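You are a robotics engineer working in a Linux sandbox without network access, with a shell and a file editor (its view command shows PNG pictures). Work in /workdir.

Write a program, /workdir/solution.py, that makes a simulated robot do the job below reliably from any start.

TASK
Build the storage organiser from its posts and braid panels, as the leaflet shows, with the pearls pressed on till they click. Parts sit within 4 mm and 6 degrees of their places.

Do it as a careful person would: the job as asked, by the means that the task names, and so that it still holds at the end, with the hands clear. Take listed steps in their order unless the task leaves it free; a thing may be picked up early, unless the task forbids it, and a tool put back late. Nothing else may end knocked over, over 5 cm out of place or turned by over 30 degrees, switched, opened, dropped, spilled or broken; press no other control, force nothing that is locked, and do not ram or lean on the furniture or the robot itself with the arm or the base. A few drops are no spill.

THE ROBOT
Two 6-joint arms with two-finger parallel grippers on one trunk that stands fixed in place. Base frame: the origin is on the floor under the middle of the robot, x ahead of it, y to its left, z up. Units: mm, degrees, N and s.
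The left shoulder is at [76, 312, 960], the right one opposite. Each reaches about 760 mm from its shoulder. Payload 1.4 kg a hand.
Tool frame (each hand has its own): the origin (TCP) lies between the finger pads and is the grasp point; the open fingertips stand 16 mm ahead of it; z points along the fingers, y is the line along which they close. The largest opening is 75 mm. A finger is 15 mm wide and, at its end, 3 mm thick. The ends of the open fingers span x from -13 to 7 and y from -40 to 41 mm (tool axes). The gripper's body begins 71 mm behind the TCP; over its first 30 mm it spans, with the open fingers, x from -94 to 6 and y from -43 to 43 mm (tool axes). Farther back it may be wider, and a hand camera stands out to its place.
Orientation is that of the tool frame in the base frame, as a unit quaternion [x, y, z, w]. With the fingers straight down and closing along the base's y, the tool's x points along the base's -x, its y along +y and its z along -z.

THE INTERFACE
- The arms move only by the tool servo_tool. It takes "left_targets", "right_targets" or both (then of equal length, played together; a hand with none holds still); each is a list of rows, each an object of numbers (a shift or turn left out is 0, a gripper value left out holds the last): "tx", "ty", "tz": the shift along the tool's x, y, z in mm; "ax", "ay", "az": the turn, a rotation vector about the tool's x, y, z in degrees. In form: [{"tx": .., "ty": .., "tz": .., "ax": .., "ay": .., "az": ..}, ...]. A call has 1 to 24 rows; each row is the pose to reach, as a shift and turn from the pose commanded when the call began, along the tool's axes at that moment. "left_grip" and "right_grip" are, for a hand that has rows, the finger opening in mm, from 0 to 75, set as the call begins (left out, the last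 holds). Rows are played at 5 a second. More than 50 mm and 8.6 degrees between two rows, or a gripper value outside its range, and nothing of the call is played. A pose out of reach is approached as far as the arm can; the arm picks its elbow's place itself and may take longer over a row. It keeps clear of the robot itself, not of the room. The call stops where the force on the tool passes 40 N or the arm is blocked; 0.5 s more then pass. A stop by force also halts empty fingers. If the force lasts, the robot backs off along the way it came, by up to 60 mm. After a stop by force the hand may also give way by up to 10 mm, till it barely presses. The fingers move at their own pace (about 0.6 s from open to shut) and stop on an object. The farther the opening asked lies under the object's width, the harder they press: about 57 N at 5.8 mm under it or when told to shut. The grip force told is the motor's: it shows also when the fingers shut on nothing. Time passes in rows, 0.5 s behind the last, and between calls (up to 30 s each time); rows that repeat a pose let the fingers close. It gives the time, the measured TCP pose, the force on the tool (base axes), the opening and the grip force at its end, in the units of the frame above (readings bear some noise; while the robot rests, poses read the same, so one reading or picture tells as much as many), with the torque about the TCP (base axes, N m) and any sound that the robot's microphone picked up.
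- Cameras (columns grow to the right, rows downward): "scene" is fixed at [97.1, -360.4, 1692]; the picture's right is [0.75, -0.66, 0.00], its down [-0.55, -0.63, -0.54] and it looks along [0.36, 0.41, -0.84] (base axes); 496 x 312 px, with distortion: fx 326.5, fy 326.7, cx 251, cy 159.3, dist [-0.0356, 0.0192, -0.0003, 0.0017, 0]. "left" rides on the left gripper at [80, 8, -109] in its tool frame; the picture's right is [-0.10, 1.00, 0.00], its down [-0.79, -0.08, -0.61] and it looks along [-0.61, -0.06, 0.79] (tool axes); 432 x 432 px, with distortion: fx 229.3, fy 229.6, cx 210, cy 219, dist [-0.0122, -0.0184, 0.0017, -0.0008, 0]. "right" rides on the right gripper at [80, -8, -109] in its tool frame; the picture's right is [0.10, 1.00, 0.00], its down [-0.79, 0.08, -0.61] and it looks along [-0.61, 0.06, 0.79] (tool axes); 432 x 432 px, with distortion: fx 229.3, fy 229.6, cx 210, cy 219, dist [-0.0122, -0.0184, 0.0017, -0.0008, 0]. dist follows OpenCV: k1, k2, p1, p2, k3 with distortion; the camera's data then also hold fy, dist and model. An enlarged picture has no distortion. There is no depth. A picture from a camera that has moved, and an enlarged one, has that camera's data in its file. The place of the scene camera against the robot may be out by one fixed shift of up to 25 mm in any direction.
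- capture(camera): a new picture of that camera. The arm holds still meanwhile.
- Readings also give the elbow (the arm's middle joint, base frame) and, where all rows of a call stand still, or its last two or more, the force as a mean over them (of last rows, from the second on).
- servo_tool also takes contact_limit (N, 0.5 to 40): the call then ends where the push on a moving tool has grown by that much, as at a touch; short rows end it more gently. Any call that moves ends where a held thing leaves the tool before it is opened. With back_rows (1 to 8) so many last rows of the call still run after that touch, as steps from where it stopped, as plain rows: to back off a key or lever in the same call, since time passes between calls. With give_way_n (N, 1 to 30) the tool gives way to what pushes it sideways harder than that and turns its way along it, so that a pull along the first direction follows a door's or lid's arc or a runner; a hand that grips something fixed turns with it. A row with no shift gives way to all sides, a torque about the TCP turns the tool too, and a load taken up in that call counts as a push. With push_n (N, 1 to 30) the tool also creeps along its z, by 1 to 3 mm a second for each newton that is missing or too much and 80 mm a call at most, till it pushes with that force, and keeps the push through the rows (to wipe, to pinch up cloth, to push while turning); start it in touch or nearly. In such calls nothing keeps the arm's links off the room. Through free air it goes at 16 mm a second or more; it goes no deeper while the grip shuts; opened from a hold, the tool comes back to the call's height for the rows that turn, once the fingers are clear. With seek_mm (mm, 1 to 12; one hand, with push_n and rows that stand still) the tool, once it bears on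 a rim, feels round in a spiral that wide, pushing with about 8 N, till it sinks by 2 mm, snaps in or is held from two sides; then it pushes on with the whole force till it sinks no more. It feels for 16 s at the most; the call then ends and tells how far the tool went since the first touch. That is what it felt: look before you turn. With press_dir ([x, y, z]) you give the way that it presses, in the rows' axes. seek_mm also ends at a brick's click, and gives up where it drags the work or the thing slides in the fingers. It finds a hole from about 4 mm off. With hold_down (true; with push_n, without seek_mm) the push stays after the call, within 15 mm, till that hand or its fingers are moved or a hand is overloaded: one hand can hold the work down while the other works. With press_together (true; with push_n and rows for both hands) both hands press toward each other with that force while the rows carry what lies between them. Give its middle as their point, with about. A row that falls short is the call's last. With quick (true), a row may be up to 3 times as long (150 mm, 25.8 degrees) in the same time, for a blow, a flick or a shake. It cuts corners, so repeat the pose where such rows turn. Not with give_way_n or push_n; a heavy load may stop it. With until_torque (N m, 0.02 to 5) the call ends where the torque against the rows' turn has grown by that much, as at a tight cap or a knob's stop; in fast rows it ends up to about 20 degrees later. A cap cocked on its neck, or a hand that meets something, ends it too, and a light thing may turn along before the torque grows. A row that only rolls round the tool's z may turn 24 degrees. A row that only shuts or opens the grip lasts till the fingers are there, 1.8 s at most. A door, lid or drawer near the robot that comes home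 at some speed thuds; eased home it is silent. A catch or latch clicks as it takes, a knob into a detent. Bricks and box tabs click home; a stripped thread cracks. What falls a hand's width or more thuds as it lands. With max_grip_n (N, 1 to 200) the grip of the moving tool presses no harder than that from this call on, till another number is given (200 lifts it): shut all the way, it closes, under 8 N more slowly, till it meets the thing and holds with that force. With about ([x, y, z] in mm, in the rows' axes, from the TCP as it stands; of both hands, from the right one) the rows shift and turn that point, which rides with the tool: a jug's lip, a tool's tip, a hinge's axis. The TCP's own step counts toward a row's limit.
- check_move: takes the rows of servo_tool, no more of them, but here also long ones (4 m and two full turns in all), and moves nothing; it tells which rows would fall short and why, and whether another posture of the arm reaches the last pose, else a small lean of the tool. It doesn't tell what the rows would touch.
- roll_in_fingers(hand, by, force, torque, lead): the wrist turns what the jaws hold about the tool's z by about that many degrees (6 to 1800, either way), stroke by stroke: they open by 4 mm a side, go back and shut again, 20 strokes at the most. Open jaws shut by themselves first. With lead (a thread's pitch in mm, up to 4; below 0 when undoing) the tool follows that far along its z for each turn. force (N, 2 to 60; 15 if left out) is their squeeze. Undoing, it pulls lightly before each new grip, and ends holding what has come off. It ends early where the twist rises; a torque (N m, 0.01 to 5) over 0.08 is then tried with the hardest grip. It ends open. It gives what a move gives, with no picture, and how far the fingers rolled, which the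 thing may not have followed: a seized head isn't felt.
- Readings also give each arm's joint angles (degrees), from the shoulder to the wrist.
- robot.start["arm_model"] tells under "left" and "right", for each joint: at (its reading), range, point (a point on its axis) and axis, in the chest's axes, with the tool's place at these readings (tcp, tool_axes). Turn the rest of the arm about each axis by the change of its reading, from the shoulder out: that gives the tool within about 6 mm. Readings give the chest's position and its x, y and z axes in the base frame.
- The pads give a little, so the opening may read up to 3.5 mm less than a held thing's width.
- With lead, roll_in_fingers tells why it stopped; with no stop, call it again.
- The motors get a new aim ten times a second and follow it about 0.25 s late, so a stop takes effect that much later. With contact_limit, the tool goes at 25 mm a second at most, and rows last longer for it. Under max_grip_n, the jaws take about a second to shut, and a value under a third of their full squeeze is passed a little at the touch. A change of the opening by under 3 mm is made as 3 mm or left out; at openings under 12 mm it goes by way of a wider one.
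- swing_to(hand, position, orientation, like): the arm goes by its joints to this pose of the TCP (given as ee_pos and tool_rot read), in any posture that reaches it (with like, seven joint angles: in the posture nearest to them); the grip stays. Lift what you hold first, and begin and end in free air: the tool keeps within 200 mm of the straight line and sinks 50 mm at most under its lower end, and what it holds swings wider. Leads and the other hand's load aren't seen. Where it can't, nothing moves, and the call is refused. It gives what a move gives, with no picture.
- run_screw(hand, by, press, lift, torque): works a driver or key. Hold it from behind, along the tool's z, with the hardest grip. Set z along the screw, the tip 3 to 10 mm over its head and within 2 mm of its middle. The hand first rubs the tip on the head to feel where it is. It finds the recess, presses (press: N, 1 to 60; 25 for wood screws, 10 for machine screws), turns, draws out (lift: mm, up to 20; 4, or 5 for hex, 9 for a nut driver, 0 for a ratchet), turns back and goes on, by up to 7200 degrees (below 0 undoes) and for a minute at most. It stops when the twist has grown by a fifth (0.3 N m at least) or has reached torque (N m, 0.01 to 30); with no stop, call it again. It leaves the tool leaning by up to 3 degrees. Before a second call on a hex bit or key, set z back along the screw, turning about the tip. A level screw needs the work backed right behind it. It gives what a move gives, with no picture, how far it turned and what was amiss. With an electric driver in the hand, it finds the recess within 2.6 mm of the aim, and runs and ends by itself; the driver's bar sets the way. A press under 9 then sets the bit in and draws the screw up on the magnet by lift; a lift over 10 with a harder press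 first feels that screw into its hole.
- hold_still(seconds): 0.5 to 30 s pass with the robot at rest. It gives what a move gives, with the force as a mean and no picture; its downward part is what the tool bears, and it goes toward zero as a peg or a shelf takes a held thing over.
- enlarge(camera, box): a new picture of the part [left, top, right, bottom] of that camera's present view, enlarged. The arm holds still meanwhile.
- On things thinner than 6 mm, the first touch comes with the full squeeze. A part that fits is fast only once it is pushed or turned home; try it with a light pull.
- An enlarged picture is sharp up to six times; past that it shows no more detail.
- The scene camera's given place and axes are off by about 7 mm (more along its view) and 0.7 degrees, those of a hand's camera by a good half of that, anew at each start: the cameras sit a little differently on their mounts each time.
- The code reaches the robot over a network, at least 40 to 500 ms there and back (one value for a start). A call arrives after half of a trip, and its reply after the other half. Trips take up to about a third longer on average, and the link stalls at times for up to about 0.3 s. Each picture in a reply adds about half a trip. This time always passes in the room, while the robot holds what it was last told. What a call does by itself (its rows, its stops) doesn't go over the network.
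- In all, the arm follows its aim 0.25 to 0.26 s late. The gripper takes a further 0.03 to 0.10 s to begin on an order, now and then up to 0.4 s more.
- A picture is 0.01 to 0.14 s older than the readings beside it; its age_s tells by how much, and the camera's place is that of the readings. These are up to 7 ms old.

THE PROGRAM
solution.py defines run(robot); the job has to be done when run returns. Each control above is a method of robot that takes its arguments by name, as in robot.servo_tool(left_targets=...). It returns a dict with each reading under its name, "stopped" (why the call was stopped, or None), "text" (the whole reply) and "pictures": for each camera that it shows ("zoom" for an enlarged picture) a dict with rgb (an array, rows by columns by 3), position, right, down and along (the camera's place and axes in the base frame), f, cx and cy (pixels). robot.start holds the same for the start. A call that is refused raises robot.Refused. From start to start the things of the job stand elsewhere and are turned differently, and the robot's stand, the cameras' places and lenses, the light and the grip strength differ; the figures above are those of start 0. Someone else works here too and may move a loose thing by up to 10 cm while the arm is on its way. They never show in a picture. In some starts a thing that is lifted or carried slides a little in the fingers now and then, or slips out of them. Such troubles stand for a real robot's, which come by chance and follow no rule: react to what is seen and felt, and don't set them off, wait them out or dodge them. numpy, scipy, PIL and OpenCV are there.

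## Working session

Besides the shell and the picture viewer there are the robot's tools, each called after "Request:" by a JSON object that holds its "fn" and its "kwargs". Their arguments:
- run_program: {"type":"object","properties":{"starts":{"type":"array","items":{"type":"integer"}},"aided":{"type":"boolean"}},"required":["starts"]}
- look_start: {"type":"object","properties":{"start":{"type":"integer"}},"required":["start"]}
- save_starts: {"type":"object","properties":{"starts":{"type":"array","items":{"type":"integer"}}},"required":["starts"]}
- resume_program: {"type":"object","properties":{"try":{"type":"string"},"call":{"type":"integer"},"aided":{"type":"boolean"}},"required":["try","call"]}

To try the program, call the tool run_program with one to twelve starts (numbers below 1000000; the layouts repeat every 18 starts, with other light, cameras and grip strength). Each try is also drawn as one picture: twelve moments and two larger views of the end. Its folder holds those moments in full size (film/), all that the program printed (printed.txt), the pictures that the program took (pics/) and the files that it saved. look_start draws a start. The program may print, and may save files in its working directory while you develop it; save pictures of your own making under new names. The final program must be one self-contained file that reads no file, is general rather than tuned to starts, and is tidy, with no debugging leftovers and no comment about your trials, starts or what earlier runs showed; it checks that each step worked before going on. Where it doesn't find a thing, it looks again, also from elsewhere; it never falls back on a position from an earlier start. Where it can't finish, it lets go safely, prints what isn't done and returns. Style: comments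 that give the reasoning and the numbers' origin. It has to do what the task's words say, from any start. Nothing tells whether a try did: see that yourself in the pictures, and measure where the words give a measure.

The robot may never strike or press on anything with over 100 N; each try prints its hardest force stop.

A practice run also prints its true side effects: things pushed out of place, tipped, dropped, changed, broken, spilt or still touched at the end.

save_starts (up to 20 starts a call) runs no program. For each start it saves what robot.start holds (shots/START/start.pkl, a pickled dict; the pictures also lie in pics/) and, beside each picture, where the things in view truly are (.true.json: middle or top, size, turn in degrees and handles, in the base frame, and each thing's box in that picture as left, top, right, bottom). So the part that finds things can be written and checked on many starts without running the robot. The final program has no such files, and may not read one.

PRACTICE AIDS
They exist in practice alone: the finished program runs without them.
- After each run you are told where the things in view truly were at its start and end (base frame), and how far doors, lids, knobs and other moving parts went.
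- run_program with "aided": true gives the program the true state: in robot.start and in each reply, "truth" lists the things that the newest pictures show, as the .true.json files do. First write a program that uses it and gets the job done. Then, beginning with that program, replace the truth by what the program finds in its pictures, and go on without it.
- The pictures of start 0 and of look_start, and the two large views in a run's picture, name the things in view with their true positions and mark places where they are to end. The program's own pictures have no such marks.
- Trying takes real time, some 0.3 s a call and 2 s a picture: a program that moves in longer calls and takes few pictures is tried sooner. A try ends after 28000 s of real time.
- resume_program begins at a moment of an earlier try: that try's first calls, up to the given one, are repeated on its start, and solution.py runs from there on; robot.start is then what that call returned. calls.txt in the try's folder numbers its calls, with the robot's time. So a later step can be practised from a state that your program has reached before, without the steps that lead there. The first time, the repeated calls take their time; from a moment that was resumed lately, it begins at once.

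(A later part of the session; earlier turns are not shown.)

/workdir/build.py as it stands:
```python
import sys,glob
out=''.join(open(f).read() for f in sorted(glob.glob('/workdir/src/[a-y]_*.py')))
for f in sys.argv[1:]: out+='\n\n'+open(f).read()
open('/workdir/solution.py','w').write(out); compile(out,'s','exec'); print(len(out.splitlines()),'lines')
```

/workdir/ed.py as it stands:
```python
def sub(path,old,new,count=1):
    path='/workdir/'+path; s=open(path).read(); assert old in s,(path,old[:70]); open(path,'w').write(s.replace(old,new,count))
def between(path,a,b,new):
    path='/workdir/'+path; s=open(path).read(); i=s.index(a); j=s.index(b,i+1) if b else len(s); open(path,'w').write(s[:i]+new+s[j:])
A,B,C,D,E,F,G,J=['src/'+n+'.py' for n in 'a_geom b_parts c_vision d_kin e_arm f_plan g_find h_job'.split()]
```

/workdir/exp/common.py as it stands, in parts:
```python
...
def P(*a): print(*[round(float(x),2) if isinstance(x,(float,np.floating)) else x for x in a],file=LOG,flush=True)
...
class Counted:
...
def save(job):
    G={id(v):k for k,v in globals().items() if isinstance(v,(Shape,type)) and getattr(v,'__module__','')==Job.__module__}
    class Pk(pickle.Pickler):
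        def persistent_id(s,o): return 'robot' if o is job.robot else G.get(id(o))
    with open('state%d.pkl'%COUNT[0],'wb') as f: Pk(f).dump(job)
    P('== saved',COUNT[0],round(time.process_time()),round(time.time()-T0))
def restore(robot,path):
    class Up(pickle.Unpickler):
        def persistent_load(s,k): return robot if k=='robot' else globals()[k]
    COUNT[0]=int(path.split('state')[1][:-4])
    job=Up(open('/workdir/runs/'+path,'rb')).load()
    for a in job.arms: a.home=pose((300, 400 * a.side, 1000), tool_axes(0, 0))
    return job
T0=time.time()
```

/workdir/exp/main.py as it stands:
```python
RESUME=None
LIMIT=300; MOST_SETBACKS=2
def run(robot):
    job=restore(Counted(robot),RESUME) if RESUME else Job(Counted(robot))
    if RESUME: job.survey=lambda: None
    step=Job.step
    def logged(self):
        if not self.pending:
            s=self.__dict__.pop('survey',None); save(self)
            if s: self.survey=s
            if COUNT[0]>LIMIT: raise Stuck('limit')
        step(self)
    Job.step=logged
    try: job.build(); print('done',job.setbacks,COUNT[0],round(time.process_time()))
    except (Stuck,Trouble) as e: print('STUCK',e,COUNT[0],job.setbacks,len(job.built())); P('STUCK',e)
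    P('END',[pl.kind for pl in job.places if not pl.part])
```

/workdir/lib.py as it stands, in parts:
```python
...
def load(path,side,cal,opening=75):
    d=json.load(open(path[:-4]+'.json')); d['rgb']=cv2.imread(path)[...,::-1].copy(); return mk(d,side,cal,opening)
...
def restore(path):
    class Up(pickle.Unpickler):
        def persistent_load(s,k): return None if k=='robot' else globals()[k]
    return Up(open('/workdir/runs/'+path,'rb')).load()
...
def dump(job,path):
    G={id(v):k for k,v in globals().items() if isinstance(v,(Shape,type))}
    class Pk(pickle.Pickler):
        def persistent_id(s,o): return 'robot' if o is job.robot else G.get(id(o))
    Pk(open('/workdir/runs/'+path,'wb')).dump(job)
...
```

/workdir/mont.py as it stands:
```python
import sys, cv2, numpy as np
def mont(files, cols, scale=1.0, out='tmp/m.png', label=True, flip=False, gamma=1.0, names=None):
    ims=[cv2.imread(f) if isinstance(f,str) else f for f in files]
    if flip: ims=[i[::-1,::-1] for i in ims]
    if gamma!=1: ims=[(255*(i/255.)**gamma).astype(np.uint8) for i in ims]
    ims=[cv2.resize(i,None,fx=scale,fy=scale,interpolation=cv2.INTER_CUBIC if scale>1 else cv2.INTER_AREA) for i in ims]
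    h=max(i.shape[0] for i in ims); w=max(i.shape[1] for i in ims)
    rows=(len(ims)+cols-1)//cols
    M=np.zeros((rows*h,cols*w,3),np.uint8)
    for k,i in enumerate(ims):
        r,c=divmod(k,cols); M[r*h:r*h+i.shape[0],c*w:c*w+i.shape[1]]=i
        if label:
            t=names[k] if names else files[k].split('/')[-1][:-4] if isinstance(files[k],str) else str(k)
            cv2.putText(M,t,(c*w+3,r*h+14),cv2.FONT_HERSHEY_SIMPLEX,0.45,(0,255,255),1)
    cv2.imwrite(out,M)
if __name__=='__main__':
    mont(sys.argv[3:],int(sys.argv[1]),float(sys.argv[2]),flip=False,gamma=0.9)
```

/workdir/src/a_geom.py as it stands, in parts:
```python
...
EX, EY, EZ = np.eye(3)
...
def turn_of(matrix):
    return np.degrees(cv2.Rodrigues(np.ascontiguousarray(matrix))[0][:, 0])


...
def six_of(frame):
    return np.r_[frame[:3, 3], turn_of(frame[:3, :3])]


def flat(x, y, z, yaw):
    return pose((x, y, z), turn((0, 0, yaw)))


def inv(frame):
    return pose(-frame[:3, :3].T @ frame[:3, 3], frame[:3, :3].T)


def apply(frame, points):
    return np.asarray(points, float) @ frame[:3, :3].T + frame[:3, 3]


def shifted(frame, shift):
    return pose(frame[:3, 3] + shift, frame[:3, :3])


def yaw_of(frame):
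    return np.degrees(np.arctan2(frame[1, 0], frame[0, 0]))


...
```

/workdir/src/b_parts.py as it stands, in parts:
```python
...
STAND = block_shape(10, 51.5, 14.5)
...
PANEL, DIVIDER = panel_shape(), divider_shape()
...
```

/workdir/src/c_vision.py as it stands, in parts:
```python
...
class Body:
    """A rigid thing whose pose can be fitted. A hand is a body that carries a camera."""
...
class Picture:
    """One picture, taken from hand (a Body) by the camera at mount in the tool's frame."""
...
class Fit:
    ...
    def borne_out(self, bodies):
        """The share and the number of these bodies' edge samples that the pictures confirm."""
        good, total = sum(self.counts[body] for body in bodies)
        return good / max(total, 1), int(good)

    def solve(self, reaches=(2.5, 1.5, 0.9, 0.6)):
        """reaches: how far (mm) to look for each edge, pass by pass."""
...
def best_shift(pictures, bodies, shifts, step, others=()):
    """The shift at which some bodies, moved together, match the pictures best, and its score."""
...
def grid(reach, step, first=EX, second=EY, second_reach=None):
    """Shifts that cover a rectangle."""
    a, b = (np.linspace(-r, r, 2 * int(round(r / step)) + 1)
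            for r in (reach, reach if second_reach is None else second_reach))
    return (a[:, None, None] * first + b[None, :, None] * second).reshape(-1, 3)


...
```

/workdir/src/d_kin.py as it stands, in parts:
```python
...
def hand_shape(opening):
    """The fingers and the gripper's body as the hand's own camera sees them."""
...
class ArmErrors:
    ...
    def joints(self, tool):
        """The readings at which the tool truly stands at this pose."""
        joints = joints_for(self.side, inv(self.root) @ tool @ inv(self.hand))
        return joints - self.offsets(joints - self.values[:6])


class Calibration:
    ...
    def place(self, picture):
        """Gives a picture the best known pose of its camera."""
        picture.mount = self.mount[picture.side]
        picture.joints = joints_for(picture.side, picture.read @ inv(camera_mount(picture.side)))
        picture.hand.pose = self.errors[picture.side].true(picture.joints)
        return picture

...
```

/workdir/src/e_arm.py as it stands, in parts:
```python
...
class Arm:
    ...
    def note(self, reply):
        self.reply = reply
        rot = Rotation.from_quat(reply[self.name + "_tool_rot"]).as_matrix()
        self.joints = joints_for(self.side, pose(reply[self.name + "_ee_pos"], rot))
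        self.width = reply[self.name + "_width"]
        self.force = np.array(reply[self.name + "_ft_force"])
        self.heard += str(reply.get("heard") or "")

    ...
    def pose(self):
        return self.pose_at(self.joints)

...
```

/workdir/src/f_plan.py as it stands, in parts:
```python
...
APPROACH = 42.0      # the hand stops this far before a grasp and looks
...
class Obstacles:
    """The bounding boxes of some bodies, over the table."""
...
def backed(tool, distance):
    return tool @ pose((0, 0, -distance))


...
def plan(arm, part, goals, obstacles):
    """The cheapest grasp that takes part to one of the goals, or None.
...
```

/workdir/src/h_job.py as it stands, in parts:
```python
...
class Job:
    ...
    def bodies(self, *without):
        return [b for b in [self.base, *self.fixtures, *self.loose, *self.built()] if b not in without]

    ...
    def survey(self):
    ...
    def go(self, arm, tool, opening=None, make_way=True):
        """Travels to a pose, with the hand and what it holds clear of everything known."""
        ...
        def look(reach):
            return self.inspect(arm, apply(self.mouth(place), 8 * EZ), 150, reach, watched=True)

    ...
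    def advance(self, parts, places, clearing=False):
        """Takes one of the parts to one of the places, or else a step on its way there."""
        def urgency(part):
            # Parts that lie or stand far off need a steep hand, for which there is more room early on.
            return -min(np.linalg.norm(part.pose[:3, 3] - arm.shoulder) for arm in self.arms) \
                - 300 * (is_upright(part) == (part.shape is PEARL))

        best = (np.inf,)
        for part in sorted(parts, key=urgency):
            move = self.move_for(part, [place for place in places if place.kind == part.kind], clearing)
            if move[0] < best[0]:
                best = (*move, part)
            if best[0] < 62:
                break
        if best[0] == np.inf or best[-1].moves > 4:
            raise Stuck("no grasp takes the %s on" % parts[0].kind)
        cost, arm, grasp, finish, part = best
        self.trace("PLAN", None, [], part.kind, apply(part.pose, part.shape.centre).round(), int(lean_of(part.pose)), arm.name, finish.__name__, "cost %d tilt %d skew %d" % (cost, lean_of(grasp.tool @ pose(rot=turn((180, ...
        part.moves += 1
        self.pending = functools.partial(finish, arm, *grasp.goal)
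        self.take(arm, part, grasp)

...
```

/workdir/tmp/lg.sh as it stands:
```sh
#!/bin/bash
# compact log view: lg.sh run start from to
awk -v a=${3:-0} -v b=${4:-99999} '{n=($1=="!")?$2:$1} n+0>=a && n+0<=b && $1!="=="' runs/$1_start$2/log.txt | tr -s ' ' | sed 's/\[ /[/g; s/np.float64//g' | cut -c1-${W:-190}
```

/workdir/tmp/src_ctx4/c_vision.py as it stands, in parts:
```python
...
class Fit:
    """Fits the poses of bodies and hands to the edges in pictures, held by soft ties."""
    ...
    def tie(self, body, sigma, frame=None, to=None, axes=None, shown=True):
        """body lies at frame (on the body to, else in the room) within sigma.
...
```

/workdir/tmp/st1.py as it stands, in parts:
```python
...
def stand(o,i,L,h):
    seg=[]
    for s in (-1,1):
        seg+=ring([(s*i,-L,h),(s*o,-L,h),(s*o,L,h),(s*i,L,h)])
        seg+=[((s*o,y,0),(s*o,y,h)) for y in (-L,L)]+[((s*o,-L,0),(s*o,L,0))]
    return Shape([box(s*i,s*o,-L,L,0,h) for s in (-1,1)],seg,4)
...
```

View /workdir/tmp/m.png

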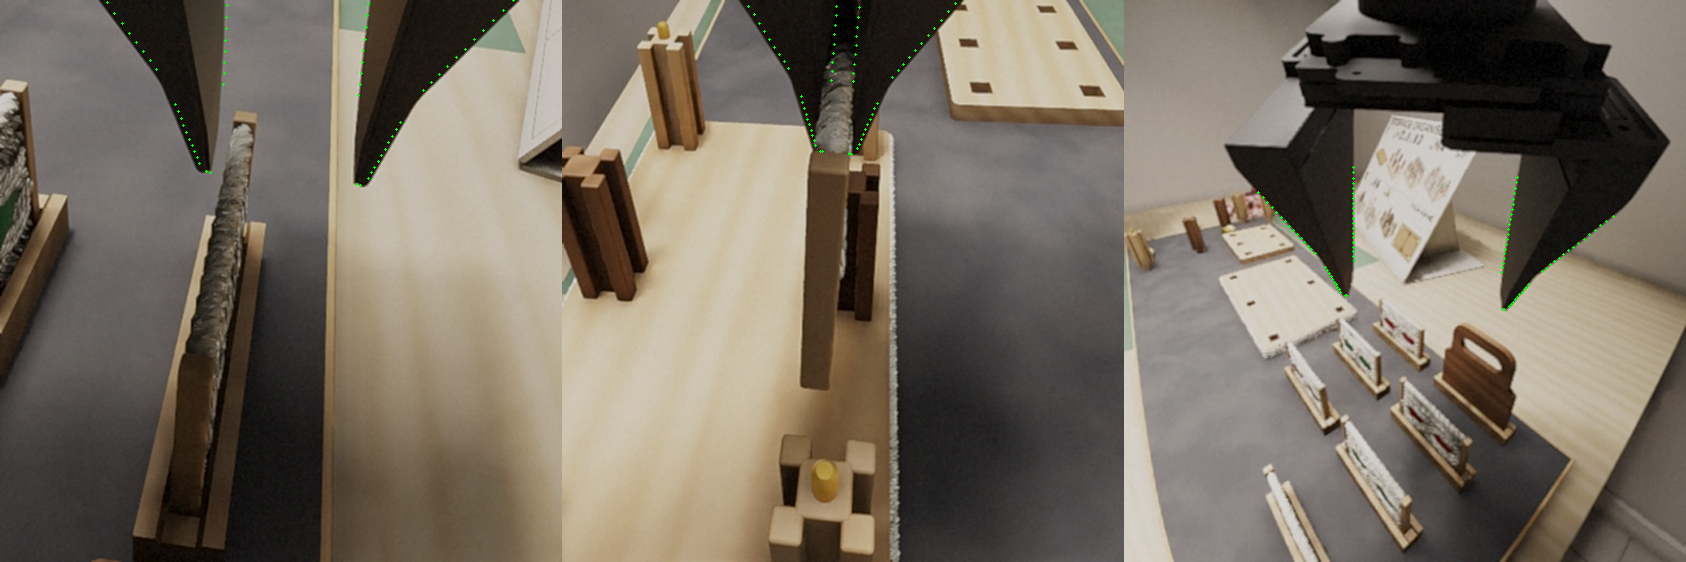

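```bash
cd /workdir && cat > exp/t1.py <<'E'
def run(robot):
    job=Job(Counted(robot)); job.survey(); save(job); arm=job.right; out=[]
    for part in sorted([p for p in job.loose if p.stand],key=lambda p:-p.pose[0,3]):
        g=plan(arm,part,lambda g:[((),[g.tool],0)],Obstacles(job.bodies(part)))
        if not g: P('no grasp',part.pose[:3,3]); continue
        job.go(arm,backed(g.tool,APPROACH),g.opening)
        mid=apply(part.pose,part.shape.centre)
        a=arm.look(mid,170); P(part.kind,part.pose[:3,3],arm.joints,arm.reply['right_joint angles'],arm.force,g.skew)
        arm.note(job.robot.hold_still(seconds=2)); b=arm.look(mid,170); c=arm.look()
        out.append((job.loose.index(part),[a,b,c]))
    for _,ps in out:
        for p in ps: p.rgb=p.rgb.astype(np.uint8); p.hand.shape=None
    pickle.dump([(i,[{k:v for k,v in p.__dict__.items() if k!='hand'} for p in ps]) for i,ps in out],open('tour.pkl','wb'))
E
python3 build.py exp/common.py exp/t1.py
```

```text
2224 lines
```

Request:
{"fn": "run_program", "kwargs": {"starts": [0,3,7]}}

```text
start 0: the program ran to its end; ended at 199 s after 143 calls; force stops 0; side effects: none; picture: runs/026_start0/film.png
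truly, at the start (base frame, mm): organiser base middle [500.0, 0.0, 757.0], turned -90.0 degrees; corner post middle [550.0, 411.0, 792.0], turned 36.0 degrees; corner post middle [649.0, 318.0, 783.0], turned -102.0 degrees; dark post middle [426.0, 285.0, 788.0], turned -13.0 degrees; dark post middle [504.0, 392.0, 788.0], turned -25.0 degrees; corner post middle [331.0, 265.0, 792.0], turned 146.0 degrees; corner post middle [611.0, 387.0, 792.0], turned 40.0 degrees; braid panel middle [580.0, -210.0, 780.0], turned -90.0 degrees; braid panel middle [515.0, -335.0, 780.0], turned -90.0 degrees; braid panel middle [450.0, -210.0, 780.0], turned -90.0 degrees; braid panel middle [385.0, -335.0, 780.0], turned -90.0 degrees; braid panel middle [450.0, -335.0, 780.0], turned -90.0 degrees; braid panel middle [515.0, -210.0, 780.0], turned -90.0 degrees; handle divider middle [580.0, -335.0, 803.0], turned -90.0 degrees; pearl finial middle [441.0, 429.0, 761.0], turned 15.0 degrees; pearl finial middle [501.0, 348.0, 761.0], turned 123.0 degrees
truly, at the end (base frame, mm): organiser base middle [500.0, 0.0, 757.0], turned -90.0 degrees; corner post middle [550.0, 411.0, 792.0], turned 36.0 degrees; corner post middle [649.0, 318.0, 783.0], turned -102.0 degrees; dark post middle [426.0, 285.0, 788.0], turned -13.0 degrees; dark post middle [504.0, 392.0, 788.0], turned -25.0 degrees; corner post middle [331.0, 265.0, 792.0], turned 146.0 degrees; corner post middle [611.0, 387.0, 792.0], turned 40.0 degrees; braid panel middle [580.0, -210.0, 780.0], turned -90.0 degrees; braid panel middle [515.0, -335.0, 780.0], turned -90.0 degrees; braid panel middle [450.0, -210.0, 780.0], turned -90.0 degrees; braid panel middle [385.0, -335.0, 780.0], turned -90.0 degrees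; braid panel middle [450.0, -335.0, 780.0], turned -90.0 degrees; braid panel middle [515.0, -210.0, 780.0], turned -90.0 degrees; handle divider middle [580.0, -335.0, 803.0], turned -90.0 degrees; pearl finial middle [441.0, 429.0, 761.0], turned 15.0 degrees; pearl finial middle [501.0, 348.0, 761.0], turned 123.0 degrees

start 3: the program ran to its end; ended at 200 s after 145 calls; force stops 0; side effects: none; picture: runs/026_start3/film.png
truly, at the start (base frame, mm): organiser base middle [550.0, 100.0, 757.0], turned -90.0 degrees; corner post middle [699.0, 406.0, 783.0], turned -164.0 degrees; corner post middle [542.0, 481.0, 792.0], turned 158.0 degrees; dark post middle [378.0, 310.0, 788.0], turned -105.0 degrees; dark post middle [454.0, 321.0, 788.0], turned -81.0 degrees; corner post middle [405.0, 503.0, 792.0], turned -71.0 degrees; corner post middle [505.0, 359.0, 792.0], turned 12.0 degrees; braid panel middle [630.0, -110.0, 780.0], turned -90.0 degrees; braid panel middle [565.0, -235.0, 780.0], turned -90.0 degrees; braid panel middle [500.0, -110.0, 780.0], turned -90.0 degrees; braid panel middle [435.0, -235.0, 780.0], turned -90.0 degrees; braid panel middle [500.0, -235.0, 780.0], turned -90.0 degrees; braid panel middle [565.0, -110.0, 780.0], turned -90.0 degrees; handle divider middle [630.0, -235.0, 803.0], turned -90.0 degrees; pearl finial middle [412.0, 455.0, 761.0], turned 151.0 degrees; pearl finial middle [465.0, 484.0, 761.0], turned -101.0 degrees
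truly, at the end (base frame, mm): organiser base middle [550.0, 100.0, 757.0], turned -90.0 degrees; corner post middle [699.0, 406.0, 783.0], turned -164.0 degrees; corner post middle [542.0, 481.0, 792.0], turned 158.0 degrees; dark post middle [378.0, 310.0, 788.0], turned -105.0 degrees; dark post middle [454.0, 321.0, 788.0], turned -81.0 degrees; corner post middle [405.0, 503.0, 792.0], turned -71.0 degrees; corner post middle [505.0, 359.0, 792.0], turned 12.0 degrees; braid panel middle [630.0, -110.0, 780.0], turned -90.0 degrees; braid panel middle [565.0, -235.0, 780.0], turned -90.0 degrees; braid panel middle [500.0, -110.0, 780.0], turned -90.0 degrees; braid panel middle [435.0, -235.0, 780.0], turned -90.0 degrees; braid panel middle [500.0, -235.0, 780.0], turned -90.0 degrees; braid panel middle [565.0, -110.0, 780.0], turned -90.0 degrees; handle divider middle [630.0, -235.0, 803.0], turned -90.0 degrees; pearl finial middle [412.0, 455.0, 761.0], turned 151.0 degrees; pearl finial middle [465.0, 484.0, 761.0], turned -101.0 degrees

start 7: the program ran to its end; ended at 153 s after 125 calls; force stops 0; side effects: none; picture: runs/026_start7/film.png
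truly, at the start (base frame, mm): organiser base middle [400.0, -50.0, 757.0], turned -90.0 degrees; corner post middle [340.0, 109.0, 792.0], turned 13.0 degrees; corner post middle [573.0, 341.0, 751.0], turned 111.0 degrees; dark post middle [318.0, 178.0, 788.0], turned 119.0 degrees; dark post middle [411.0, 338.0, 788.0], turned -4.0 degrees; corner post middle [565.0, 239.0, 783.0], turned 129.0 degrees; corner post middle [246.0, 226.0, 792.0], turned -122.0 degrees; braid panel middle [480.0, -260.0, 780.0], turned -90.0 degrees; braid panel middle [415.0, -385.0, 780.0], turned -90.0 degrees; braid panel middle [350.0, -260.0, 780.0], turned -90.0 degrees; braid panel middle [285.0, -385.0, 780.0], turned -90.0 degrees; braid panel middle [350.0, -385.0, 780.0], turned -90.0 degrees; braid panel middle [415.0, -260.0, 780.0], turned -90.0 degrees; handle divider middle [480.0, -385.0, 803.0], turned -90.0 degrees; pearl finial middle [514.0, 191.0, 761.0], turned -7.0 degrees; pearl finial middle [277.0, 306.0, 761.0], turned -117.0 degrees
truly, at the end (base frame, mm): organiser base middle [400.0, -50.0, 757.0], turned -90.0 degrees; corner post middle [340.0, 109.0, 792.0], turned 13.0 degrees; corner post middle [573.0, 341.0, 751.0], turned 111.0 degrees; dark post middle [318.0, 178.0, 788.0], turned 119.0 degrees; dark post middle [411.0, 338.0, 788.0], turned -4.0 degrees; corner post middle [565.0, 239.0, 783.0], turned 129.0 degrees; corner post middle [246.0, 226.0, 792.0], turned -122.0 degrees; braid panel middle [480.0, -260.0, 780.0], turned -90.0 degrees; braid panel middle [415.0, -385.0, 780.0], turned -90.0 degrees; braid panel middle [350.0, -260.0, 780.0], turned -90.0 degrees; braid panel middle [285.0, -385.0, 780.0], turned -90.0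 degrees; braid panel middle [350.0, -385.0, 780.0], turned -90.0 degrees; braid panel middle [415.0, -260.0, 780.0], turned -90.0 degrees; handle divider middle [480.0, -385.0, 803.0], turned -90.0 degrees; pearl finial middle [514.0, 191.0, 761.0], turned -7.0 degrees; pearl finial middle [277.0, 306.0, 761.0], turned -117.0 degrees
```

```bash
cd /workdir && for s in 0 3 7; do tail -n +3 runs/026_start$s/log.txt | cut -c1-220; done; cat > tmp/st6.py <<'E'
from lib import *
import sys
cv2.setNumThreads(1)
for s in sys.argv[1:]:
    job=restore(_f.split('runs/')[1]) if (_f:=__import__('glob').glob('runs/026_start%s/state*.pkl'%s)[0]) else 0
    cal=job.calibration; print(s,cal.errors[-1].values.round(1))
    for i,ps in pickle.load(open('runs/026_start%s/tour.pkl'%s,'rb')):
        pics=[]
        for d in ps:
            p=Picture.__new__(Picture); p.__dict__.update(d); p.rgb=p.rgb.astype(np.float32); p.hand=Body(hand_shape(28),np.eye(4)); pics.append(cal.place(p))
        part=job.loose[i]; bs=[Body(b.shape,b.pose) for q in job.loose if q.stand for b in (q,q.stand)]
        h0=pics[2].hand.pose; H=pics[2].hand; pics[1].hand=H
        sh,sc=best_shift(pics[1:],bs,np.vstack([grid(20,2)+z*EZ for z in (-8,0,8)]),2,bs)
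        H.pose=shifted(h0,-sh)
        f=Fit(pics[1:]).tie(H,[20]*3+[8]*3,shown=False)
        for b in bs: f.tie(b,[1,1,.3,.2,.5,.3])
        f.solve((4,3,2,1.3,1))
        print(part.pose[:2,3].round(),pics[2].joints.round(),'%.2f'%f.borne_out(bs)[0],'room',(H.pose[:3,3]-h0[:3,3]).round(1),turn_of(H.pose[:3,:3]@h0[:3,:3].T).round(1),'picdiff %.1f'%np.abs(cv2.blur(pics[0].rgb-pics[1].rgb,(5,5))).mean())
E
timeout 280 python3 tmp/st6.py 0 3 7
```

```text
divider [ 583.6 -334.6  748. ] [  1.6  60.4  36.1  77.3 116.4  82.6] [1.6, 60.3, 0.0, 36.2, 77.3, 116.4, 82.7] [4.3 0.8 1.1] 8
red panel [ 581.2 -209.3  748.3] [  8.7  63.2  39.4  71.5  74.4 -80. ] [8.6, 63.3, 0.0, 39.3, 71.5, 74.3, -80.1] [ 7.6  1.2 -0.4] 0
green panel [ 518.2 -209.   748.1] [ 14.6  47.9  68.   65.  109.  105.1] [14.6, 47.9, 0.0, 68.1, 65.0, 109.0, 105.1] [-0.4 -0.4  1.6] 0
red panel [ 518.1 -334.8  747.6] [ -1.2  43.7  75.8  57.1 109.5  89.3] [-1.2, 43.6, 0.0, 75.8, 57.1, 109.5, 89.3] [ 1.  -0.7  2.4] 0
red panel [ 452.4 -208.5  747.9] [ 16.9  33.9  92.1  55.7 108.9 107.6] [16.9, 34.0, 0.0, 92.1, 55.8, 108.9, 107.6] [-0.3 -0.6  0.5] 0
green panel [ 452. -335.  747.] [ -1.5  30.   99.   47.6 109.5  89. ] [-1.6, 30.0, 0.0, 99.0, 47.5, 109.4, 88.9] [ 0.3 -0.5  1.3] 0
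red panel [ 386.4 -335.4  747.6] [ -2.4  17.2 118.2  40.6 109.3  87.5] [-2.3, 17.1, 0.0, 118.2, 40.6, 109.4, 87.5] [-1.1  0.2  1.8] 0
divider [ 636.  -235.9  748.6] [ -6.5  59.6  48.9  51.4  40.4 -62.7] [-6.5, 59.5, 0.0, 49.0, 51.3, 40.4, -62.5] [-0.1 -0.2  1.2] 24
red panel [ 634.6 -109.5  747.4] [  8.8  65.2  46.   44.2  49.5 -59.7] [8.8, 65.2, 0.0, 46.0, 44.1, 49.6, -59.8] [0.3 0.1 1.3] 22
red panel [ 571.2 -235.9  748.4] [  5.4  64.3  38.1  76.2  72.3 -84. ] [5.4, 64.2, 0.0, 38.1, 76.2, 72.3, -84.0] [-5.8 -0.5  1.4] 0
green panel [ 570.  -109.6  748.2] [ 11.1  63.9  43.8  64.   52.1 -75.2] [11.0, 63.9, 0.0, 43.7, 64.1, 52.0, -75.3] [-0.6  0.3  0.9] 0
green panel [ 505.4 -236.3  748.1] [ 11.2  47.1  70.8  65.8 107.5 102.5] [11.2, 47.1, 0.0, 70.9, 65.7, 107.5, 102.5] [-2.1 -0.8  1.9] 0
red panel [ 503.8 -109.8  748.7] [ 21.3  49.1  66.6  57.5  73.5 -66.6] [21.3, 49.2, 0.0, 66.5, 57.6, 73.5, -66.6] [-0.3 -0.3  1.4] 0
red panel [ 438.1 -236.   748.9] [ 12.9  33.4  94.   57.2 107.5 104.3] [12.8, 33.3, 0.0, 94.2, 57.0, 107.4, 104.2] [-1.5 -0.4  0.8] 0
red panel [ 489.9 -257.7  746.1] [  7.7  43.3  78.   63.8 106.6  96.1] [7.7, 43.4, 0.0, 77.9, 63.9, 106.6, 96.0] [0.6 0.6 0.3] 0
divider [ 488.6 -384.3  746.8] [ -8.9  39.3  74.1  66.6 107.   79.4] [-8.9, 39.3, 0.0, 74.2, 66.6, 107.0, 79.4] [-2.5  0.9  0.5] 0
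red panel [ 424.5 -383.8  747.3] [-10.4  28.8 102.3  48.7 107.   77.7] [-10.4, 28.7, 0.0, 102.4, 48.6, 107.1, 77.7] [-0.9  0.2  1.6] 0
green panel [ 423.6 -258.   748.2] [  9.1  29.5 100.6  55.4 106.7  97.9] [9.0, 29.5, 0.0, 100.6, 55.4, 106.7, 97.9] [ 0.3 -0.4  0.7] 0
red panel [ 357.7 -257.6  746.9] [ 10.8  17.9 118.5  50.1 106.5 100.6] [10.8, 17.9, 0.0, 118.5, 50.1, 106.6, 100.6] [-1.   0.8  2.2] 0
0 [-0.6  0.7 -0.1  2.5 -2.2 -1.  11.3 -0.3  1.3 -0.5 -0.2 -0.   2.1 -0.4 -1.  -0.1 -0.2  0.  -0.   0.2  0.9]
[ 584. -335.] [  2.  60.  36.  77. 116.  83.] 0.75 room [-0.9  0.8 -1.9] [-0.5  0.2  0.1] picdiff 10.1
[ 581. -209.] [  9.  63.  40.  71.  74. -80.] 0.73 room [-0.1 -2.2 -0.6] [ 0.8  0.1 -0.5] picdiff 5.8
[ 518. -209.] [ 15.  48.  68.  65. 109. 105.] 0.77 room [1.6 1.8 2.3] [ 0.1 -0.5 -0. ] picdiff 8.5
[ 518. -335.] [ -1.  44.  76.  57. 110.  89.] 0.80 room [ 2.6 -0.7 -0.3] [-0.   0.3 -0. ] picdiff 4.3
[ 452. -208.] [ 17.  34.  92.  56. 109. 108.] 0.82 room [0.8 0.8 0.2] [ 0.3 -0.6  0.1] picdiff 3.3
[ 452. -335.] [ -2.  30.  99.  48. 109.  89.] 0.82 room [ 1.8  0.8 -0. ] [ 0.1 -0.1  0.1] picdiff 5.6
[ 386. -335.] [ -2.  17. 118.  41. 109.  88.] 0.83 room [ 1.5  1.6 -0.5] [ 0.1 -0.1  0.1] picdiff 2.7
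3 [-0.1  1.1  0.9 -1.4 -0.6 -1.3 -2.  -2.4  7.4 -0.4 -0.6 -0.   2.2  0.  -1.9 -0.2 -0.1 -0.   0.  -0.5  0.1]
[ 636. -236.] [ -6.  60.  48.  52.  40. -63.] 0.72 room [ 4.5  2.7 -1.8] [ 0.6 -0.1  0.1] picdiff 6.8
[ 635. -110.] [  9.  66.  45.  45.  50. -60.] 0.66 room [ 3.7  6.7 -0.6] [ 0.1 -0.3  0.2] picdiff 8.5
[ 571. -236.] [  5.  65.  37.  77.  72. -84.] 0.72 room [ 4.7  1.7 -0.2] [0.6 0.5 0.3] picdiff 7.8
[ 570. -110.] [ 11.  64.  43.  64.  52. -75.] 0.70 room [ 3.9  3.3 -0.3] [0.6 0.  0.2] picdiff 7.1
[ 505. -236.] [ 11.  47.  71.  66. 107. 102.] 0.78 room [3.7 1.7 0.2] [ 0.  -0.1  0.6] picdiff 7.3
[ 504. -110.] [ 21.  49.  66.  58.  73. -67.] 0.75 room [3.1 1.  2.1] [ 0.3 -0.4 -0.1] picdiff 9.9
[ 438. -236.] [ 13.  33.  94.  57. 107. 104.] 0.82 room [ 3.1  1.7 -0.5] [ 0.5 -0.3  0.5] picdiff 8.5
7 [ 0.3  1.1  0.2 -3.1  0.6  1.3 -5.   0.2  3.1 -0.1 -0.8  0.   1.7 -0.2 -4.2 -0.2 -0.3  0.   0.   0.1  1.4]
[ 490. -258.] [  8.  43.  78.  64. 107.  96.] 0.78 room [2.2 0.9 0.2] [0.3 0.  0.3] picdiff 3.4
[ 489. -384.] [ -9.  39.  74.  67. 107.  79.] 0.79 room [ 1.9  1.3 -0. ] [-0.5  0.1  0. ] picdiff 1.6
[ 425. -384.] [-10.  29. 102.  49. 107.  78.] 0.75 room [ 2.5  0.2 -3.2] [ 0.3  0.1 -0.2] picdiff 5.8
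[ 424. -258.] [  9.  30. 100.  56. 107.  98.] 0.74 room [0.8 0.8 0.1] [ 0.5 -0.3  0.2] picdiff 6.1
[ 358. -258.] [ 11.  18. 118.  50. 107. 101.] 0.77 room [ 1.6  1.7 -0.9] [0.2 0.4 0.2] picdiff 8.5
```

```bash
cd /workdir && python3 - <<'E'
s=open('tmp/st6.py').read()
s=s[:s.index("        print(part.pose")]+'''        G=pics[0].hand; g0=G.pose; G.pose=g0@inv(h0)@H.pose; g1=G.pose
        sh,sc=best_shift(pics[:1],bs,np.vstack([grid(20,1.5)+z*EZ for z in (-8,0,8)]),1.5,bs)
        G.pose=shifted(g1,-sh)
        f=Fit(pics[:1]).tie(G,[20]*3+[8]*3,shown=False)
        for b in bs: f.tie(b,[.1,.1,.1,.02,.05,.03])
        f.solve((4,3,2,1.3,1))
        print('read moved',six_of(inv(g0)@h0).round(1),(pics[1].joints-pics[0].joints).round(1),'%.2f'%f.borne_out(bs)[0],'first pic off',(G.pose[:3,3]-g1[:3,3]).round(1),turn_of(G.pose[:3,:3]@g1[:3,:3].T).round(1))
'''
open('tmp/st7.py','w').write(s)
E
timeout 280 python3 tmp/st7.py 0 3
```

```text
0 [-0.6  0.7 -0.1  2.5 -2.2 -1.  11.3 -0.3  1.3 -0.5 -0.2 -0.   2.1 -0.4 -1.  -0.1 -0.2  0.  -0.   0.2  0.9]
read moved [ 0.  -0.   0.1  0.   0.  -0. ] [ 0.  0. -0.  0.  0.  0.] 0.75 first pic off [ 0.1  0.  -0.2] [-0.1  0.1  0. ]
read moved [-0.2 -0.2 -0.2  0.1 -0.  -0. ] [ 0.  -0.   0.  -0.1  0.   0. ] 0.72 first pic off [ 0.1 -0.3  0. ] [ 0.2  0.  -0.1]
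read moved [ 0.2 -0.2  0.3  0.  -0.  -0. ] [ 0.  0.  0.  0.  0. -0.] 0.80 first pic off [-0.1 -0.  -0.1] [ 0. -0. -0.]
read moved [ 0.1 -0.1  0.3  0.  -0.  -0. ] [ 0.  0.  0. -0.  0.  0.] 0.83 first pic off [-0.1  0.1  0.1] [-0.1 -0.  -0. ]
read moved [-0.  -0.3  0.3  0.  -0.  -0. ] [-0.  0.  0. -0.  0. -0.] 0.85 first pic off [-0.1 -0.1 -0. ] [ 0.  0. -0.]
read moved [ 0.1 -0.3  0.3  0.  -0.  -0. ] [-0.   0.   0.1 -0.   0.   0. ] 0.83 first pic off [-0.1  0.1  0. ] [-0.1 -0.  -0. ]
read moved [ 0.  -0.   0.1  0.  -0.  -0. ] [ 0.  0.  0. -0.  0.  0.] 0.83 first pic off [-0.2  0.2  0. ] [-0.1 -0.1 -0. ]
3 [-0.1  1.1  0.9 -1.4 -0.6 -1.3 -2.  -2.4  7.4 -0.4 -0.6 -0.   2.2  0.  -1.9 -0.2 -0.1 -0.   0.  -0.5  0.1]
read moved [ 0.4  0.1  0.2 -0.   0.   0. ] [-0.  0.  0.  0. -0. -0.] 0.72 first pic off [-0. -0.  0.] [-0.  -0.1 -0. ]
read moved [ 0.3  0.2  0.3 -0.   0.   0. ] [ 0.  -0.   0.1 -0.   0.   0. ] 0.74 first pic off [ 0.1  0.2 -0.1] [-0.1  0.1 -0. ]
read moved [ 0.  -0.1  0.1  0.   0.  -0. ] [-0.   0.  -0.1  0.   0.   0. ] 0.74 first pic off [ 0.1 -0.  -0.1] [ 0. -0.  0.]
read moved [ 0.2 -0.1  0.3  0.  -0.  -0. ] [-0.   0.   0.1 -0.1 -0.  -0. ] 0.73 first pic off [0.4 0.4 0.6] [ 0.1 -0.1 -0.1]
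read moved [-0.2  0.1  0.2  0.   0.   0. ] [-0.  0. -0.  0. -0. -0.] 0.81 first pic off [ 0.1 -0.2  0.6] [-0.  -0.1  0. ]
read moved [ 0.   0.3  0.3 -0.   0.   0. ] [ 0.  0.  0. -0. -0.  0.] 0.79 first pic off [ 0.2 -0.1  0.2] [0.1 0.1 0. ]
read moved [ 0.  -0.   0.1  0.  -0.   0. ] [ 0.  0.  0. -0.  0.  0.] 0.81 first pic off [-0.2  0.3  0.2] [-0.1  0.  -0. ]
```

```bash
cd /workdir && python3 - <<'E'
from ed import *
sub('exp/common.py','''    return job
T0''','''    for b in job.bodies(): b.__dict__.setdefault('stand',None)
    for p in job.loose:
        if p.shape in (PANEL,DIVIDER) and not p.stand:
            p.stand=min([b for b in job.fixtures if b.shape is STAND],key=lambda b:np.linalg.norm(b.pose[:3,3]-p.pose[:3,3])); p.stand.pose=flat(*p.pose[:3,3],yaw_of(p.pose))
    return job
T0''')
s=open('exp/main.py').read()
s=s.replace("RESUME=None","RESUME='024_start0/state263.pkl'").replace("LIMIT=300","LIMIT=600").replace("    if RESUME: job.survey=lambda: None\n","""    if RESUME: job.survey=lambda: None
    COUNT[0]=266; arm=job.right; arm.note(robot.start); arm.command=arm.joints; arm.in_step=False
    P(robot.start['text'])
    for k in range(3):
        arm.look(np.array([583,-209,778.]),170); arm.note(job.robot.hold_still(seconds=1)); P(arm.joints,arm.force)
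""")
open('exp/main2.py','w').write(s)
E
python3 build.py exp/common.py exp/main2.py
```

```text
2235 lines
```

Request:
{"fn": "resume_program", "kwargs": {"try": "024_start0", "call": 266}}

```text
start 0: the program ran to its end; ended at 1096 s after 340 calls; force stops 0; side effects: none; picture: runs/027_start0/film.png
truly, at the start (base frame, mm): organiser base middle [500.0, 0.0, 757.0], turned -90.0 degrees; corner post middle [550.0, 411.0, 792.0], turned 36.0 degrees; corner post middle [649.0, 318.0, 783.0], turned -102.0 degrees; dark post middle [426.0, 285.0, 788.0], turned -13.0 degrees; dark post middle [504.0, 392.0, 788.0], turned -25.0 degrees; corner post middle [331.0, 265.0, 792.0], turned 146.0 degrees; corner post middle [611.0, 387.0, 792.0], turned 40.0 degrees; braid panel middle [580.0, -210.0, 780.0], turned -90.0 degrees; braid panel middle [515.0, -335.0, 780.0], turned -90.0 degrees; braid panel middle [450.0, -210.0, 780.0], turned -90.0 degrees; braid panel middle [385.0, -335.0, 780.0], turned -90.0 degrees; braid panel middle [450.0, -335.0, 780.0], turned -90.0 degrees; braid panel middle [515.0, -210.0, 780.0], turned -90.0 degrees; handle divider middle [580.0, -335.0, 803.0], turned -90.0 degrees; pearl finial middle [441.0, 429.0, 761.0], turned 15.0 degrees; pearl finial middle [501.0, 348.0, 761.0], turned 123.0 degrees
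truly, at the end (base frame, mm): organiser base middle [369.0, 20.0, 757.0], turned -91.0 degrees; corner post middle [316.0, -79.0, 796.0], turned -1.0 degrees; corner post middle [417.0, -82.0, 796.0], turned 179.0 degrees; dark post middle [418.0, 18.0, 792.0], turned -91.0 degrees; dark post middle [318.0, 21.0, 792.0], turned -91.0 degrees; corner post middle [321.0, 121.0, 796.0], turned 89.0 degrees; corner post middle [421.0, 119.0, 796.0], turned -1.0 degrees; braid panel middle [417.0, -31.0, 796.0], turned -91.0 degrees; braid panel middle [319.0, 70.0, 796.0], turned 89.0 degrees; braid panel middle [317.0, -29.0, 796.0], turned 89.0 degrees; braid panel middle [370.0, 120.0, 796.0], turned -1.0 degrees; braid panel middle [366.0, -81.0, 796.0], turned -1.0 degrees; handle divider middle [368.0, 19.0, 819.0], turned -1.0 degrees; pearl finial middle [421.0, 119.0, 846.0], turned -56.0 degrees; pearl finial middle [501.0, 348.0, 761.0], turned 123.0 degrees; pearl finial middle [417.0, -82.0, 846.0], turned 128.0 degrees
STUCK limit 606 1 16
```

```bash
cd /workdir; head -c 1500 runs/027_start0/log.txt | cut -c1-200; echo; W=200 tmp/lg.sh 027 0 267 700 | cut -c1-200
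```

```text
t: 419.1
left_ee_pos: [308.1, 121.6, 852.6]
left_tool_rot: [0.014, 0.984, 0.012, 0.178]
left_ft_force: [1.3, -0.2, -1.2]
left_mean force: [1.72, -0.8, -1.17]
left_torque: [-0.02, -0.03, -0.02]
left_width: 37.2
left_gripper_force: 0.1
left_joint angles: [38.4, 7.9, 0.0, 125.9, 30.5, 103.5, 35.0]
left_elbow: [103.8, 264.9, 1220.8]
right_ee_pos: [580.8, -217.6, 838.8]
right_tool_rot: [0.702, -0.697, -0.08, -0.122]
right_ft_force: [7.8, 1.4, -0.3]
right_mean force: [5.95, 1.07, 0.01]
right_torque: [-0.03, 0.04, 0.01]
right_width: 28.3
right_gripper_force: 0.0
right_joint angles: [8.6, 63.7, 0.0, 38.5, 71.9, 74.3, -81.0]
right_elbow: [314.2, -261.1, 1077.1]
right joints allow a turn about the tool's z of: [10.0, -30.0]
chest position: [-0.0, -0.1, 959.9]
chest axes: [[1.0, 0.0, 0.0], [0.0, 1.0, 0.0], [0.0, 0.0, 1.0]]
[  8.7  63.8  38.5  71.9  74.3 -80.9] [ 5.2  0.1 -0.5]
[  8.7  63.8  38.5  71.9  74.3 -80.9] [6.2 0.8 0.8]
[  8.7  63.8  38.5  71.9  74.3 -80.9] [4.1 0.7 0. ]
== saved 272 1 618
   272 PLAN red panel [ 582. -209.  778.] 2 right insert_panel cost 6 tilt 18 skew 0 [ 50. -50.]
   275 refind 0.73 93 [ 1.9 -0.1 -0.6 -0.   0.5  0. ]
   278 took red panel 5.5 [-0.4  1.2  0.5 -0.2  0.   0.1]
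   286 inspect 0.95 1126 0.75 178 [-0.9 -2.2  1.2  0.1  0.2 -0.4] [-2.1 -0.9  1.2 -1.8  2.4 -0.2]
   289 inspect 0.95 1003 0.87 218 [ 0.8 -1.  -0.6  0.1  0.  -0.1] [-0.4  1.2  2.8  2.2  0.7 -0. ]
   296 inspect 0.93 906 0.87 172 [-0.8  1.1  0.6  0.  -0.1  0.1] [ 0.1 -0.5  0.3 -0.1 -0.1 -0

 272 PLAN red panel [582. -209. 778.] 2 right insert_panel cost 6 tilt 18 skew 0 [50. -50.]
 275 refind 0.73 93 [1.9 -0.1 -0.6 -0. 0.5 0. ]
 278 took red panel 5.5 [-0.4 1.2 0.5 -0.2 0. 0.1]
 286 inspect 0.95 1126 0.75 178 [-0.9 -2.2 1.2 0.1 0.2 -0.4] [-2.1 -0.9 1.2 -1.8 2.4 -0.2]
 289 inspect 0.95 1003 0.87 218 [0.8 -1. -0.6 0.1 0. -0.1] [-0.4 1.2 2.8 2.2 0.7 -0. ]
 296 inspect 0.93 906 0.87 172 [-0.8 1.1 0.6 0. -0.1 0.1] [0.1 -0.5 0.3 -0.1 -0.1 -0.2]
 296 panel [0.2 -0.6 -0.1 -0.6] [-3.6 -3.6] [-9.4 -9.4] [-9.8 -10. ]
 297 panel home [-66.6 -67.1] [-0.8 -1.1 4.8]
 300 PLAN red panel [517. -334. 778.] 0 right insert_panel cost 0 tilt 18 skew 0 [-50. 50.]
 306 refind 0.78 98 [-2.5 -2.7 -0.4 0.2 0.5 -0.2]
 309 took red panel 5.5 [-0.2 -0.7 1.7 0. -0.1 0.1]
 318 inspect 0.90 1297 0.90 201 [-1.1 -0.2 0.7 -0.3 0.1 0.1] [-0.6 3.1 5.2 1.3 0.6 -0.2]
 321 inspect 0.88 1183 0.84 187 [1.7 -0.8 -1.2 -0.1 -0. -0.1] [-0.1 -0.3 -1.4 0.7 0.3 0. ]
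 324 panel failed [0. 0.6 0.1 0.6] [-0.4 -0.7]
 328 inspect 0.88 1205 0.81 178 [-0.1 0.3 0.1 0. -0. -0. ] [-0.1 -0.4 -0.4 0.1 0.1 0. ]
 333 inspect 0.88 1140 0.75 141 [-0.3 -0.2 -0.5 -0. 0. -0. ] [0.1 0. -0.1 0.1 -0.2 -0. ]
 333 panel [-0.1 0.4 -0.4 0.4] [-2.3 -2.3] [-8.8 -9. ] [-8.6 -8.7]
 334 panel home [-65. -64.1] [-0.5 0.4 10.8]
 337 PLAN red panel [452. -209. 778.] 1 right insert_panel cost 0 tilt 18 skew 0 [50. 50.]
 343 refind 0.73 91 [-4.9 -0.6 -0.4 0.3 2.1 0. ]
 346 took red panel 5.5 [0.2 -0.2 1.3 0.1 0.1 0. ]
 354 inspect 0.91 931 0.86 202 [0.3 2.2 1.5 0.3 -0.2 0.1] [-1.9 0.8 2. 0.1 2.2 -0.3]
 357 inspect 0.89 899 0.78 189 [0.5 -1.3 -1.1 -0.1 0.1 -0.3] [-0.1 -0. 1.5 1. 0.1 -0. ]
 363 inspect 0.89 788 0.82 157 [-0.3 1. 0.9 0. -0.1 0.2] [0. -0.1 -0.7 -1.4 -0.2 -0.3]
 363 panel [-0.2 -0.5 -0.2 -0.5] [-3.7 -3.6] [-10.8 -10.6] [-11.6 -13.6]
 364 panel home [-67.3 -67.1] [2.5 1. 7.7]
 367 PLAN red panel [386. -335. 778.] 0 right insert_panel cost 0 tilt 18 skew 0 [-50. -50.]
 373 refind 0.8 98 [-2.9 -1.1 -0.5 0.3 0.5 -0.3]
 376 took red panel 5.5 [0.1 0.2 0.5 -0. -0.1 -0.1]
 384 inspect 0.92 932 0.84 195 [-1.8 -1.2 -0.7 0.1 0.1 0.3] [0.4 0.9 4.8 1.4 -0.1 0.1]
 388 inspect 0.91 833 0.84 206 [1.4 -1.3 -0.2 0. 0. -0.2] [0.1 0.3 -0.1 0.2 -0. 0.2]
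 393 inspect 0.88 784 0.87 171 [0.1 -0.9 0. -0. 0.1 -0.2] [0.2 0.2 0.2 -0. -0.1 0. ]
 393 panel [-0.3 0. -0.4 0.1] [-2.4 -2.5] [-9.2 -9.3] [-9.2 -9.3]
 394 panel home [-66.4 -66. ] [-1.1 -0.6 14.7]
 397 PLAN green panel [516. -209. 778.] 0 right insert_panel cost 0 tilt 18 skew 0 [0. -100.]
 403 refind 0.79 110 [-1.6 -1.7 -0.8 0.8 0.2 -0.1]
 406 took green panel 5.5 [-0.1 -0.3 1.2 0. 0.2 0.1]
 413 inspect 0.91 778 0.87 180 [-1.8 1.7 0.7 -0. -0.3 0.3] [-0.6 1.1 2.9 -0. 0.3 -0.6]
 416 inspect 0.92 817 0.81 193 [0.4 -1.4 0.1 -0. 0.1 -0.1] [-0. 0.1 -0.2 0.1 -0.1 -0.1]
 422 inspect 0.90 682 0.79 156 [-0.6 0.7 0.1 -0. 0. 0.1] [-0.1 0.1 -0.1 0.1 0.5 0. ]
 422 panel [-0.4 -0.6 -0.4 -0.5] [-3.3 -2.6] [-8.8 -8.5] [-9.1 -8.7]
 423 panel home [-67.4 -66.7] [-1.6 -0.4 7.2]
 426 PLAN green panel [452. -334. 778.] 1 right insert_panel cost 7 tilt 25 skew 0 [0. 100.]
 433 refind 0.73 89 [-3.8 -3.4 -0.1 -0.2 1.8 -0.3]
 436 took green panel 5.5 [0.2 -0.4 0.5 0.1 0. -0. ]
 444 inspect 0.91 1212 0.77 176 [0.5 3.4 1. 0.3 0.1 0.1] [-1.3 2. 5.1 0.1 1.8 -0.2]
 448 inspect 0.80 964 0.77 210 [0.1 -1.5 -1.4 0. 0.1 -0.1] [-0.3 0.1 -2.7 0. 0.3 -0.3]
 453 inspect 0.86 948 0.69 153 [0.6 -0.5 0.4 0.1 -0. 0. ] [-0.1 -0.8 1.6 -1.4 -0. -0.1]
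 453 panel [0. 0.3 0. 0.4] [-3. -2.9] [-9.2 -9.1] [-7.1 -9.1]
 454 panel home [-67. -66.9] [-1.5 -0.1 5.8]
 457 PLAN divider [582. -334. 802.] 2 right insert_panel cost 25 tilt 18 skew 8 [0. 0.]
 462 refind 0.43 71 [-0.2 -3.4 -0.9 -0.6 0.9 0.9]
 462 TROUBLE the divider is not where it was
 477 found [] []
 477 PLAN divider [581. -335. 805.] 0 right insert_panel cost 21 tilt 19 skew 14 [0. 0.]
 480 refind 0.67 110 [2. 1.2 -2.7 -0.1 -0.7 0. ]
 484 took divider 5.9 [0.5 -0.9 2. 0.1 -0.1 0.1]
 492 inspect 0.88 981 0.98 175 [-0.2 1.5 1.1 -0.2 -0.2 -0.1] [0.1 -1.5 2.8 -0.4 -0. -0.4]
 495 inspect 0.89 861 0.95 206 [0.3 -1.5 -0.9 -0. 0.1 -0.2] [-0.1 0.1 0. 0. 0. -0.1]
 501 inspect 0.88 788 0.85 196 [-0. 0.3 0.7 0.1 -0. 0.1] [0. -0.2 -0.3 0. -0. -0. ]
 501 panel [0.3 0.1 0.3 0.2] [-4.5 -3.8] [-8.1 -7.8] [-9.2 -8.8]
 502 panel home [-67.8 -66.8] [-0.6 -0.4 5. ]
 505 PLAN pearl [656. 250. 755.] 0 left press_pearl cost 27 tilt 35 skew 0 [50. -100.]
 509 refind 0.98 92 [-3.7 1.5 1.5 -0.2 0.1 1.3]
 512 took pearl 22.1 [0.3 -0.7 0.8 -0.1 -0.1 0.1]
 516 inspect 0.86 283 1.00 63 [1.4 -1.7 -2.2 -0.3 0.1 -0.2] [1.2 0.4 -0.8 0.3 0.7 -0. ]
 518 inspect 0.88 148 1.00 63 [0.2 2.1 0.2 -0. 0. 0.1] [-0.5 -0.1 0.3 -0.2 0.2 -0. ]
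 519 pearl over [-0.6 0.5 0. ] 13.38
 521 pearl down 1.99 [3.5 -2.5 4.9]
 522 press 9 -0.52 [-3.2 2.8 8.5] 
 ! 523 servo_tool ['heard: snap']
 523 press 15 -2.61 [0.8 -1.7 14.4] snap
 527 PLAN pearl [444. 433. 758.] 88 left set_down cost 23 tilt 45 skew 0 [429. 408.]
 533 refind 1.0 76 [-3.4 -4.3 -1.5 0.2 -0.1 -0. ]
 536 took pearl 22.2 [0.2 2.8 1.5 -0.3 -0.3 0.5]
 541 set [4.7 -1.3 -3.1 0. 1. -0.2] [-3.1 0.6 16.3]
 544 PLAN pearl [431. 406. 761.] 0 left press_pearl cost 12 tilt 10 skew 0 [50. 100.]
 548 refind 0.51 39 [-0.6 7.1 -0.7 0. 0. 16.5]
 551 took pearl 21.6 [1.8 -0.3 -2.1 0.1 0.5 0. ]
 556 inspect 0.85 602 0.98 58 [0.5 0.3 0.5 0.2 -0.2 0.1] [-1.7 -3.7 3.2 0.2 -0. -0. ]
 558 inspect 0.94 302 1.00 62 [0.6 1.8 0.7 0. -0. 0.1] [-0.5 -0.5 0.9 -0.1 -0.1 -0. ]
 560 pearl over [-0.4 0.8 0. ] 12.94
 562 pearl down -0.24 [-0.4 -0.7 6.1]
 563 press 9 -0.63 [2.6 -2.3 10.1] 
 564 press 15 -1.44 [1.3 -1.8 15.5] 
 ! 565 servo_tool ['heard: snap']
 565 press 21 -3.04 [-3.1 0.4 17.4] snap
 569 PLAN pearl [335. 328. 759.] 88 left set_down cost 29 tilt 35 skew 0 [429. 408.]
 573 refind 0.97 93 [-4. -0.5 -3.6 -0.1 0.1 0. ]
 576 took pearl 22.0 [1.4 -2.1 0.6 0.4 0.5 0. ]
 580 set [-7.5 0.4 3.2 0.3 -1.9 0.6] [-7.2 -1.5 11.7]
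 583 PLAN pearl [438. 408. 761.] 0 left press_pearl cost 12 tilt 10 skew 0 [-50. -100.]
 587 refind 1.0 100 [1.1 0.4 2.6 0.2 0.2 -0.3]
 590 took pearl 21.4 [0.3 -0.2 0.6 -0.1 -0.2 0.3]
 594 inspect 0.82 430 1.00 53 [-2. -3.8 -1. -0.2 0.1 -0.3] [-1.1 -0.3 1.8 -0.4 0.2 -0. ]
 596 inspect 0.92 164 1.00 53 [-0.5 1.5 0.7 -0.1 0. 0.1] [0.1 0.1 -0. 0. 0.1 -0. ]
 597 pearl over [-0.1 -0. 0. ] 13.36
 599 pearl down 1.17 [4.1 -3.2 4.7]
 600 press 9 -0.52 [-3.4 3.6 6.9] 
 601 press 15 -1.22 [-2.2 2.2 13.1] 
 ! 602 servo_tool ['heard: snap']
 602 press 21 -2.82 [1. -1.9 17.5] snap
```

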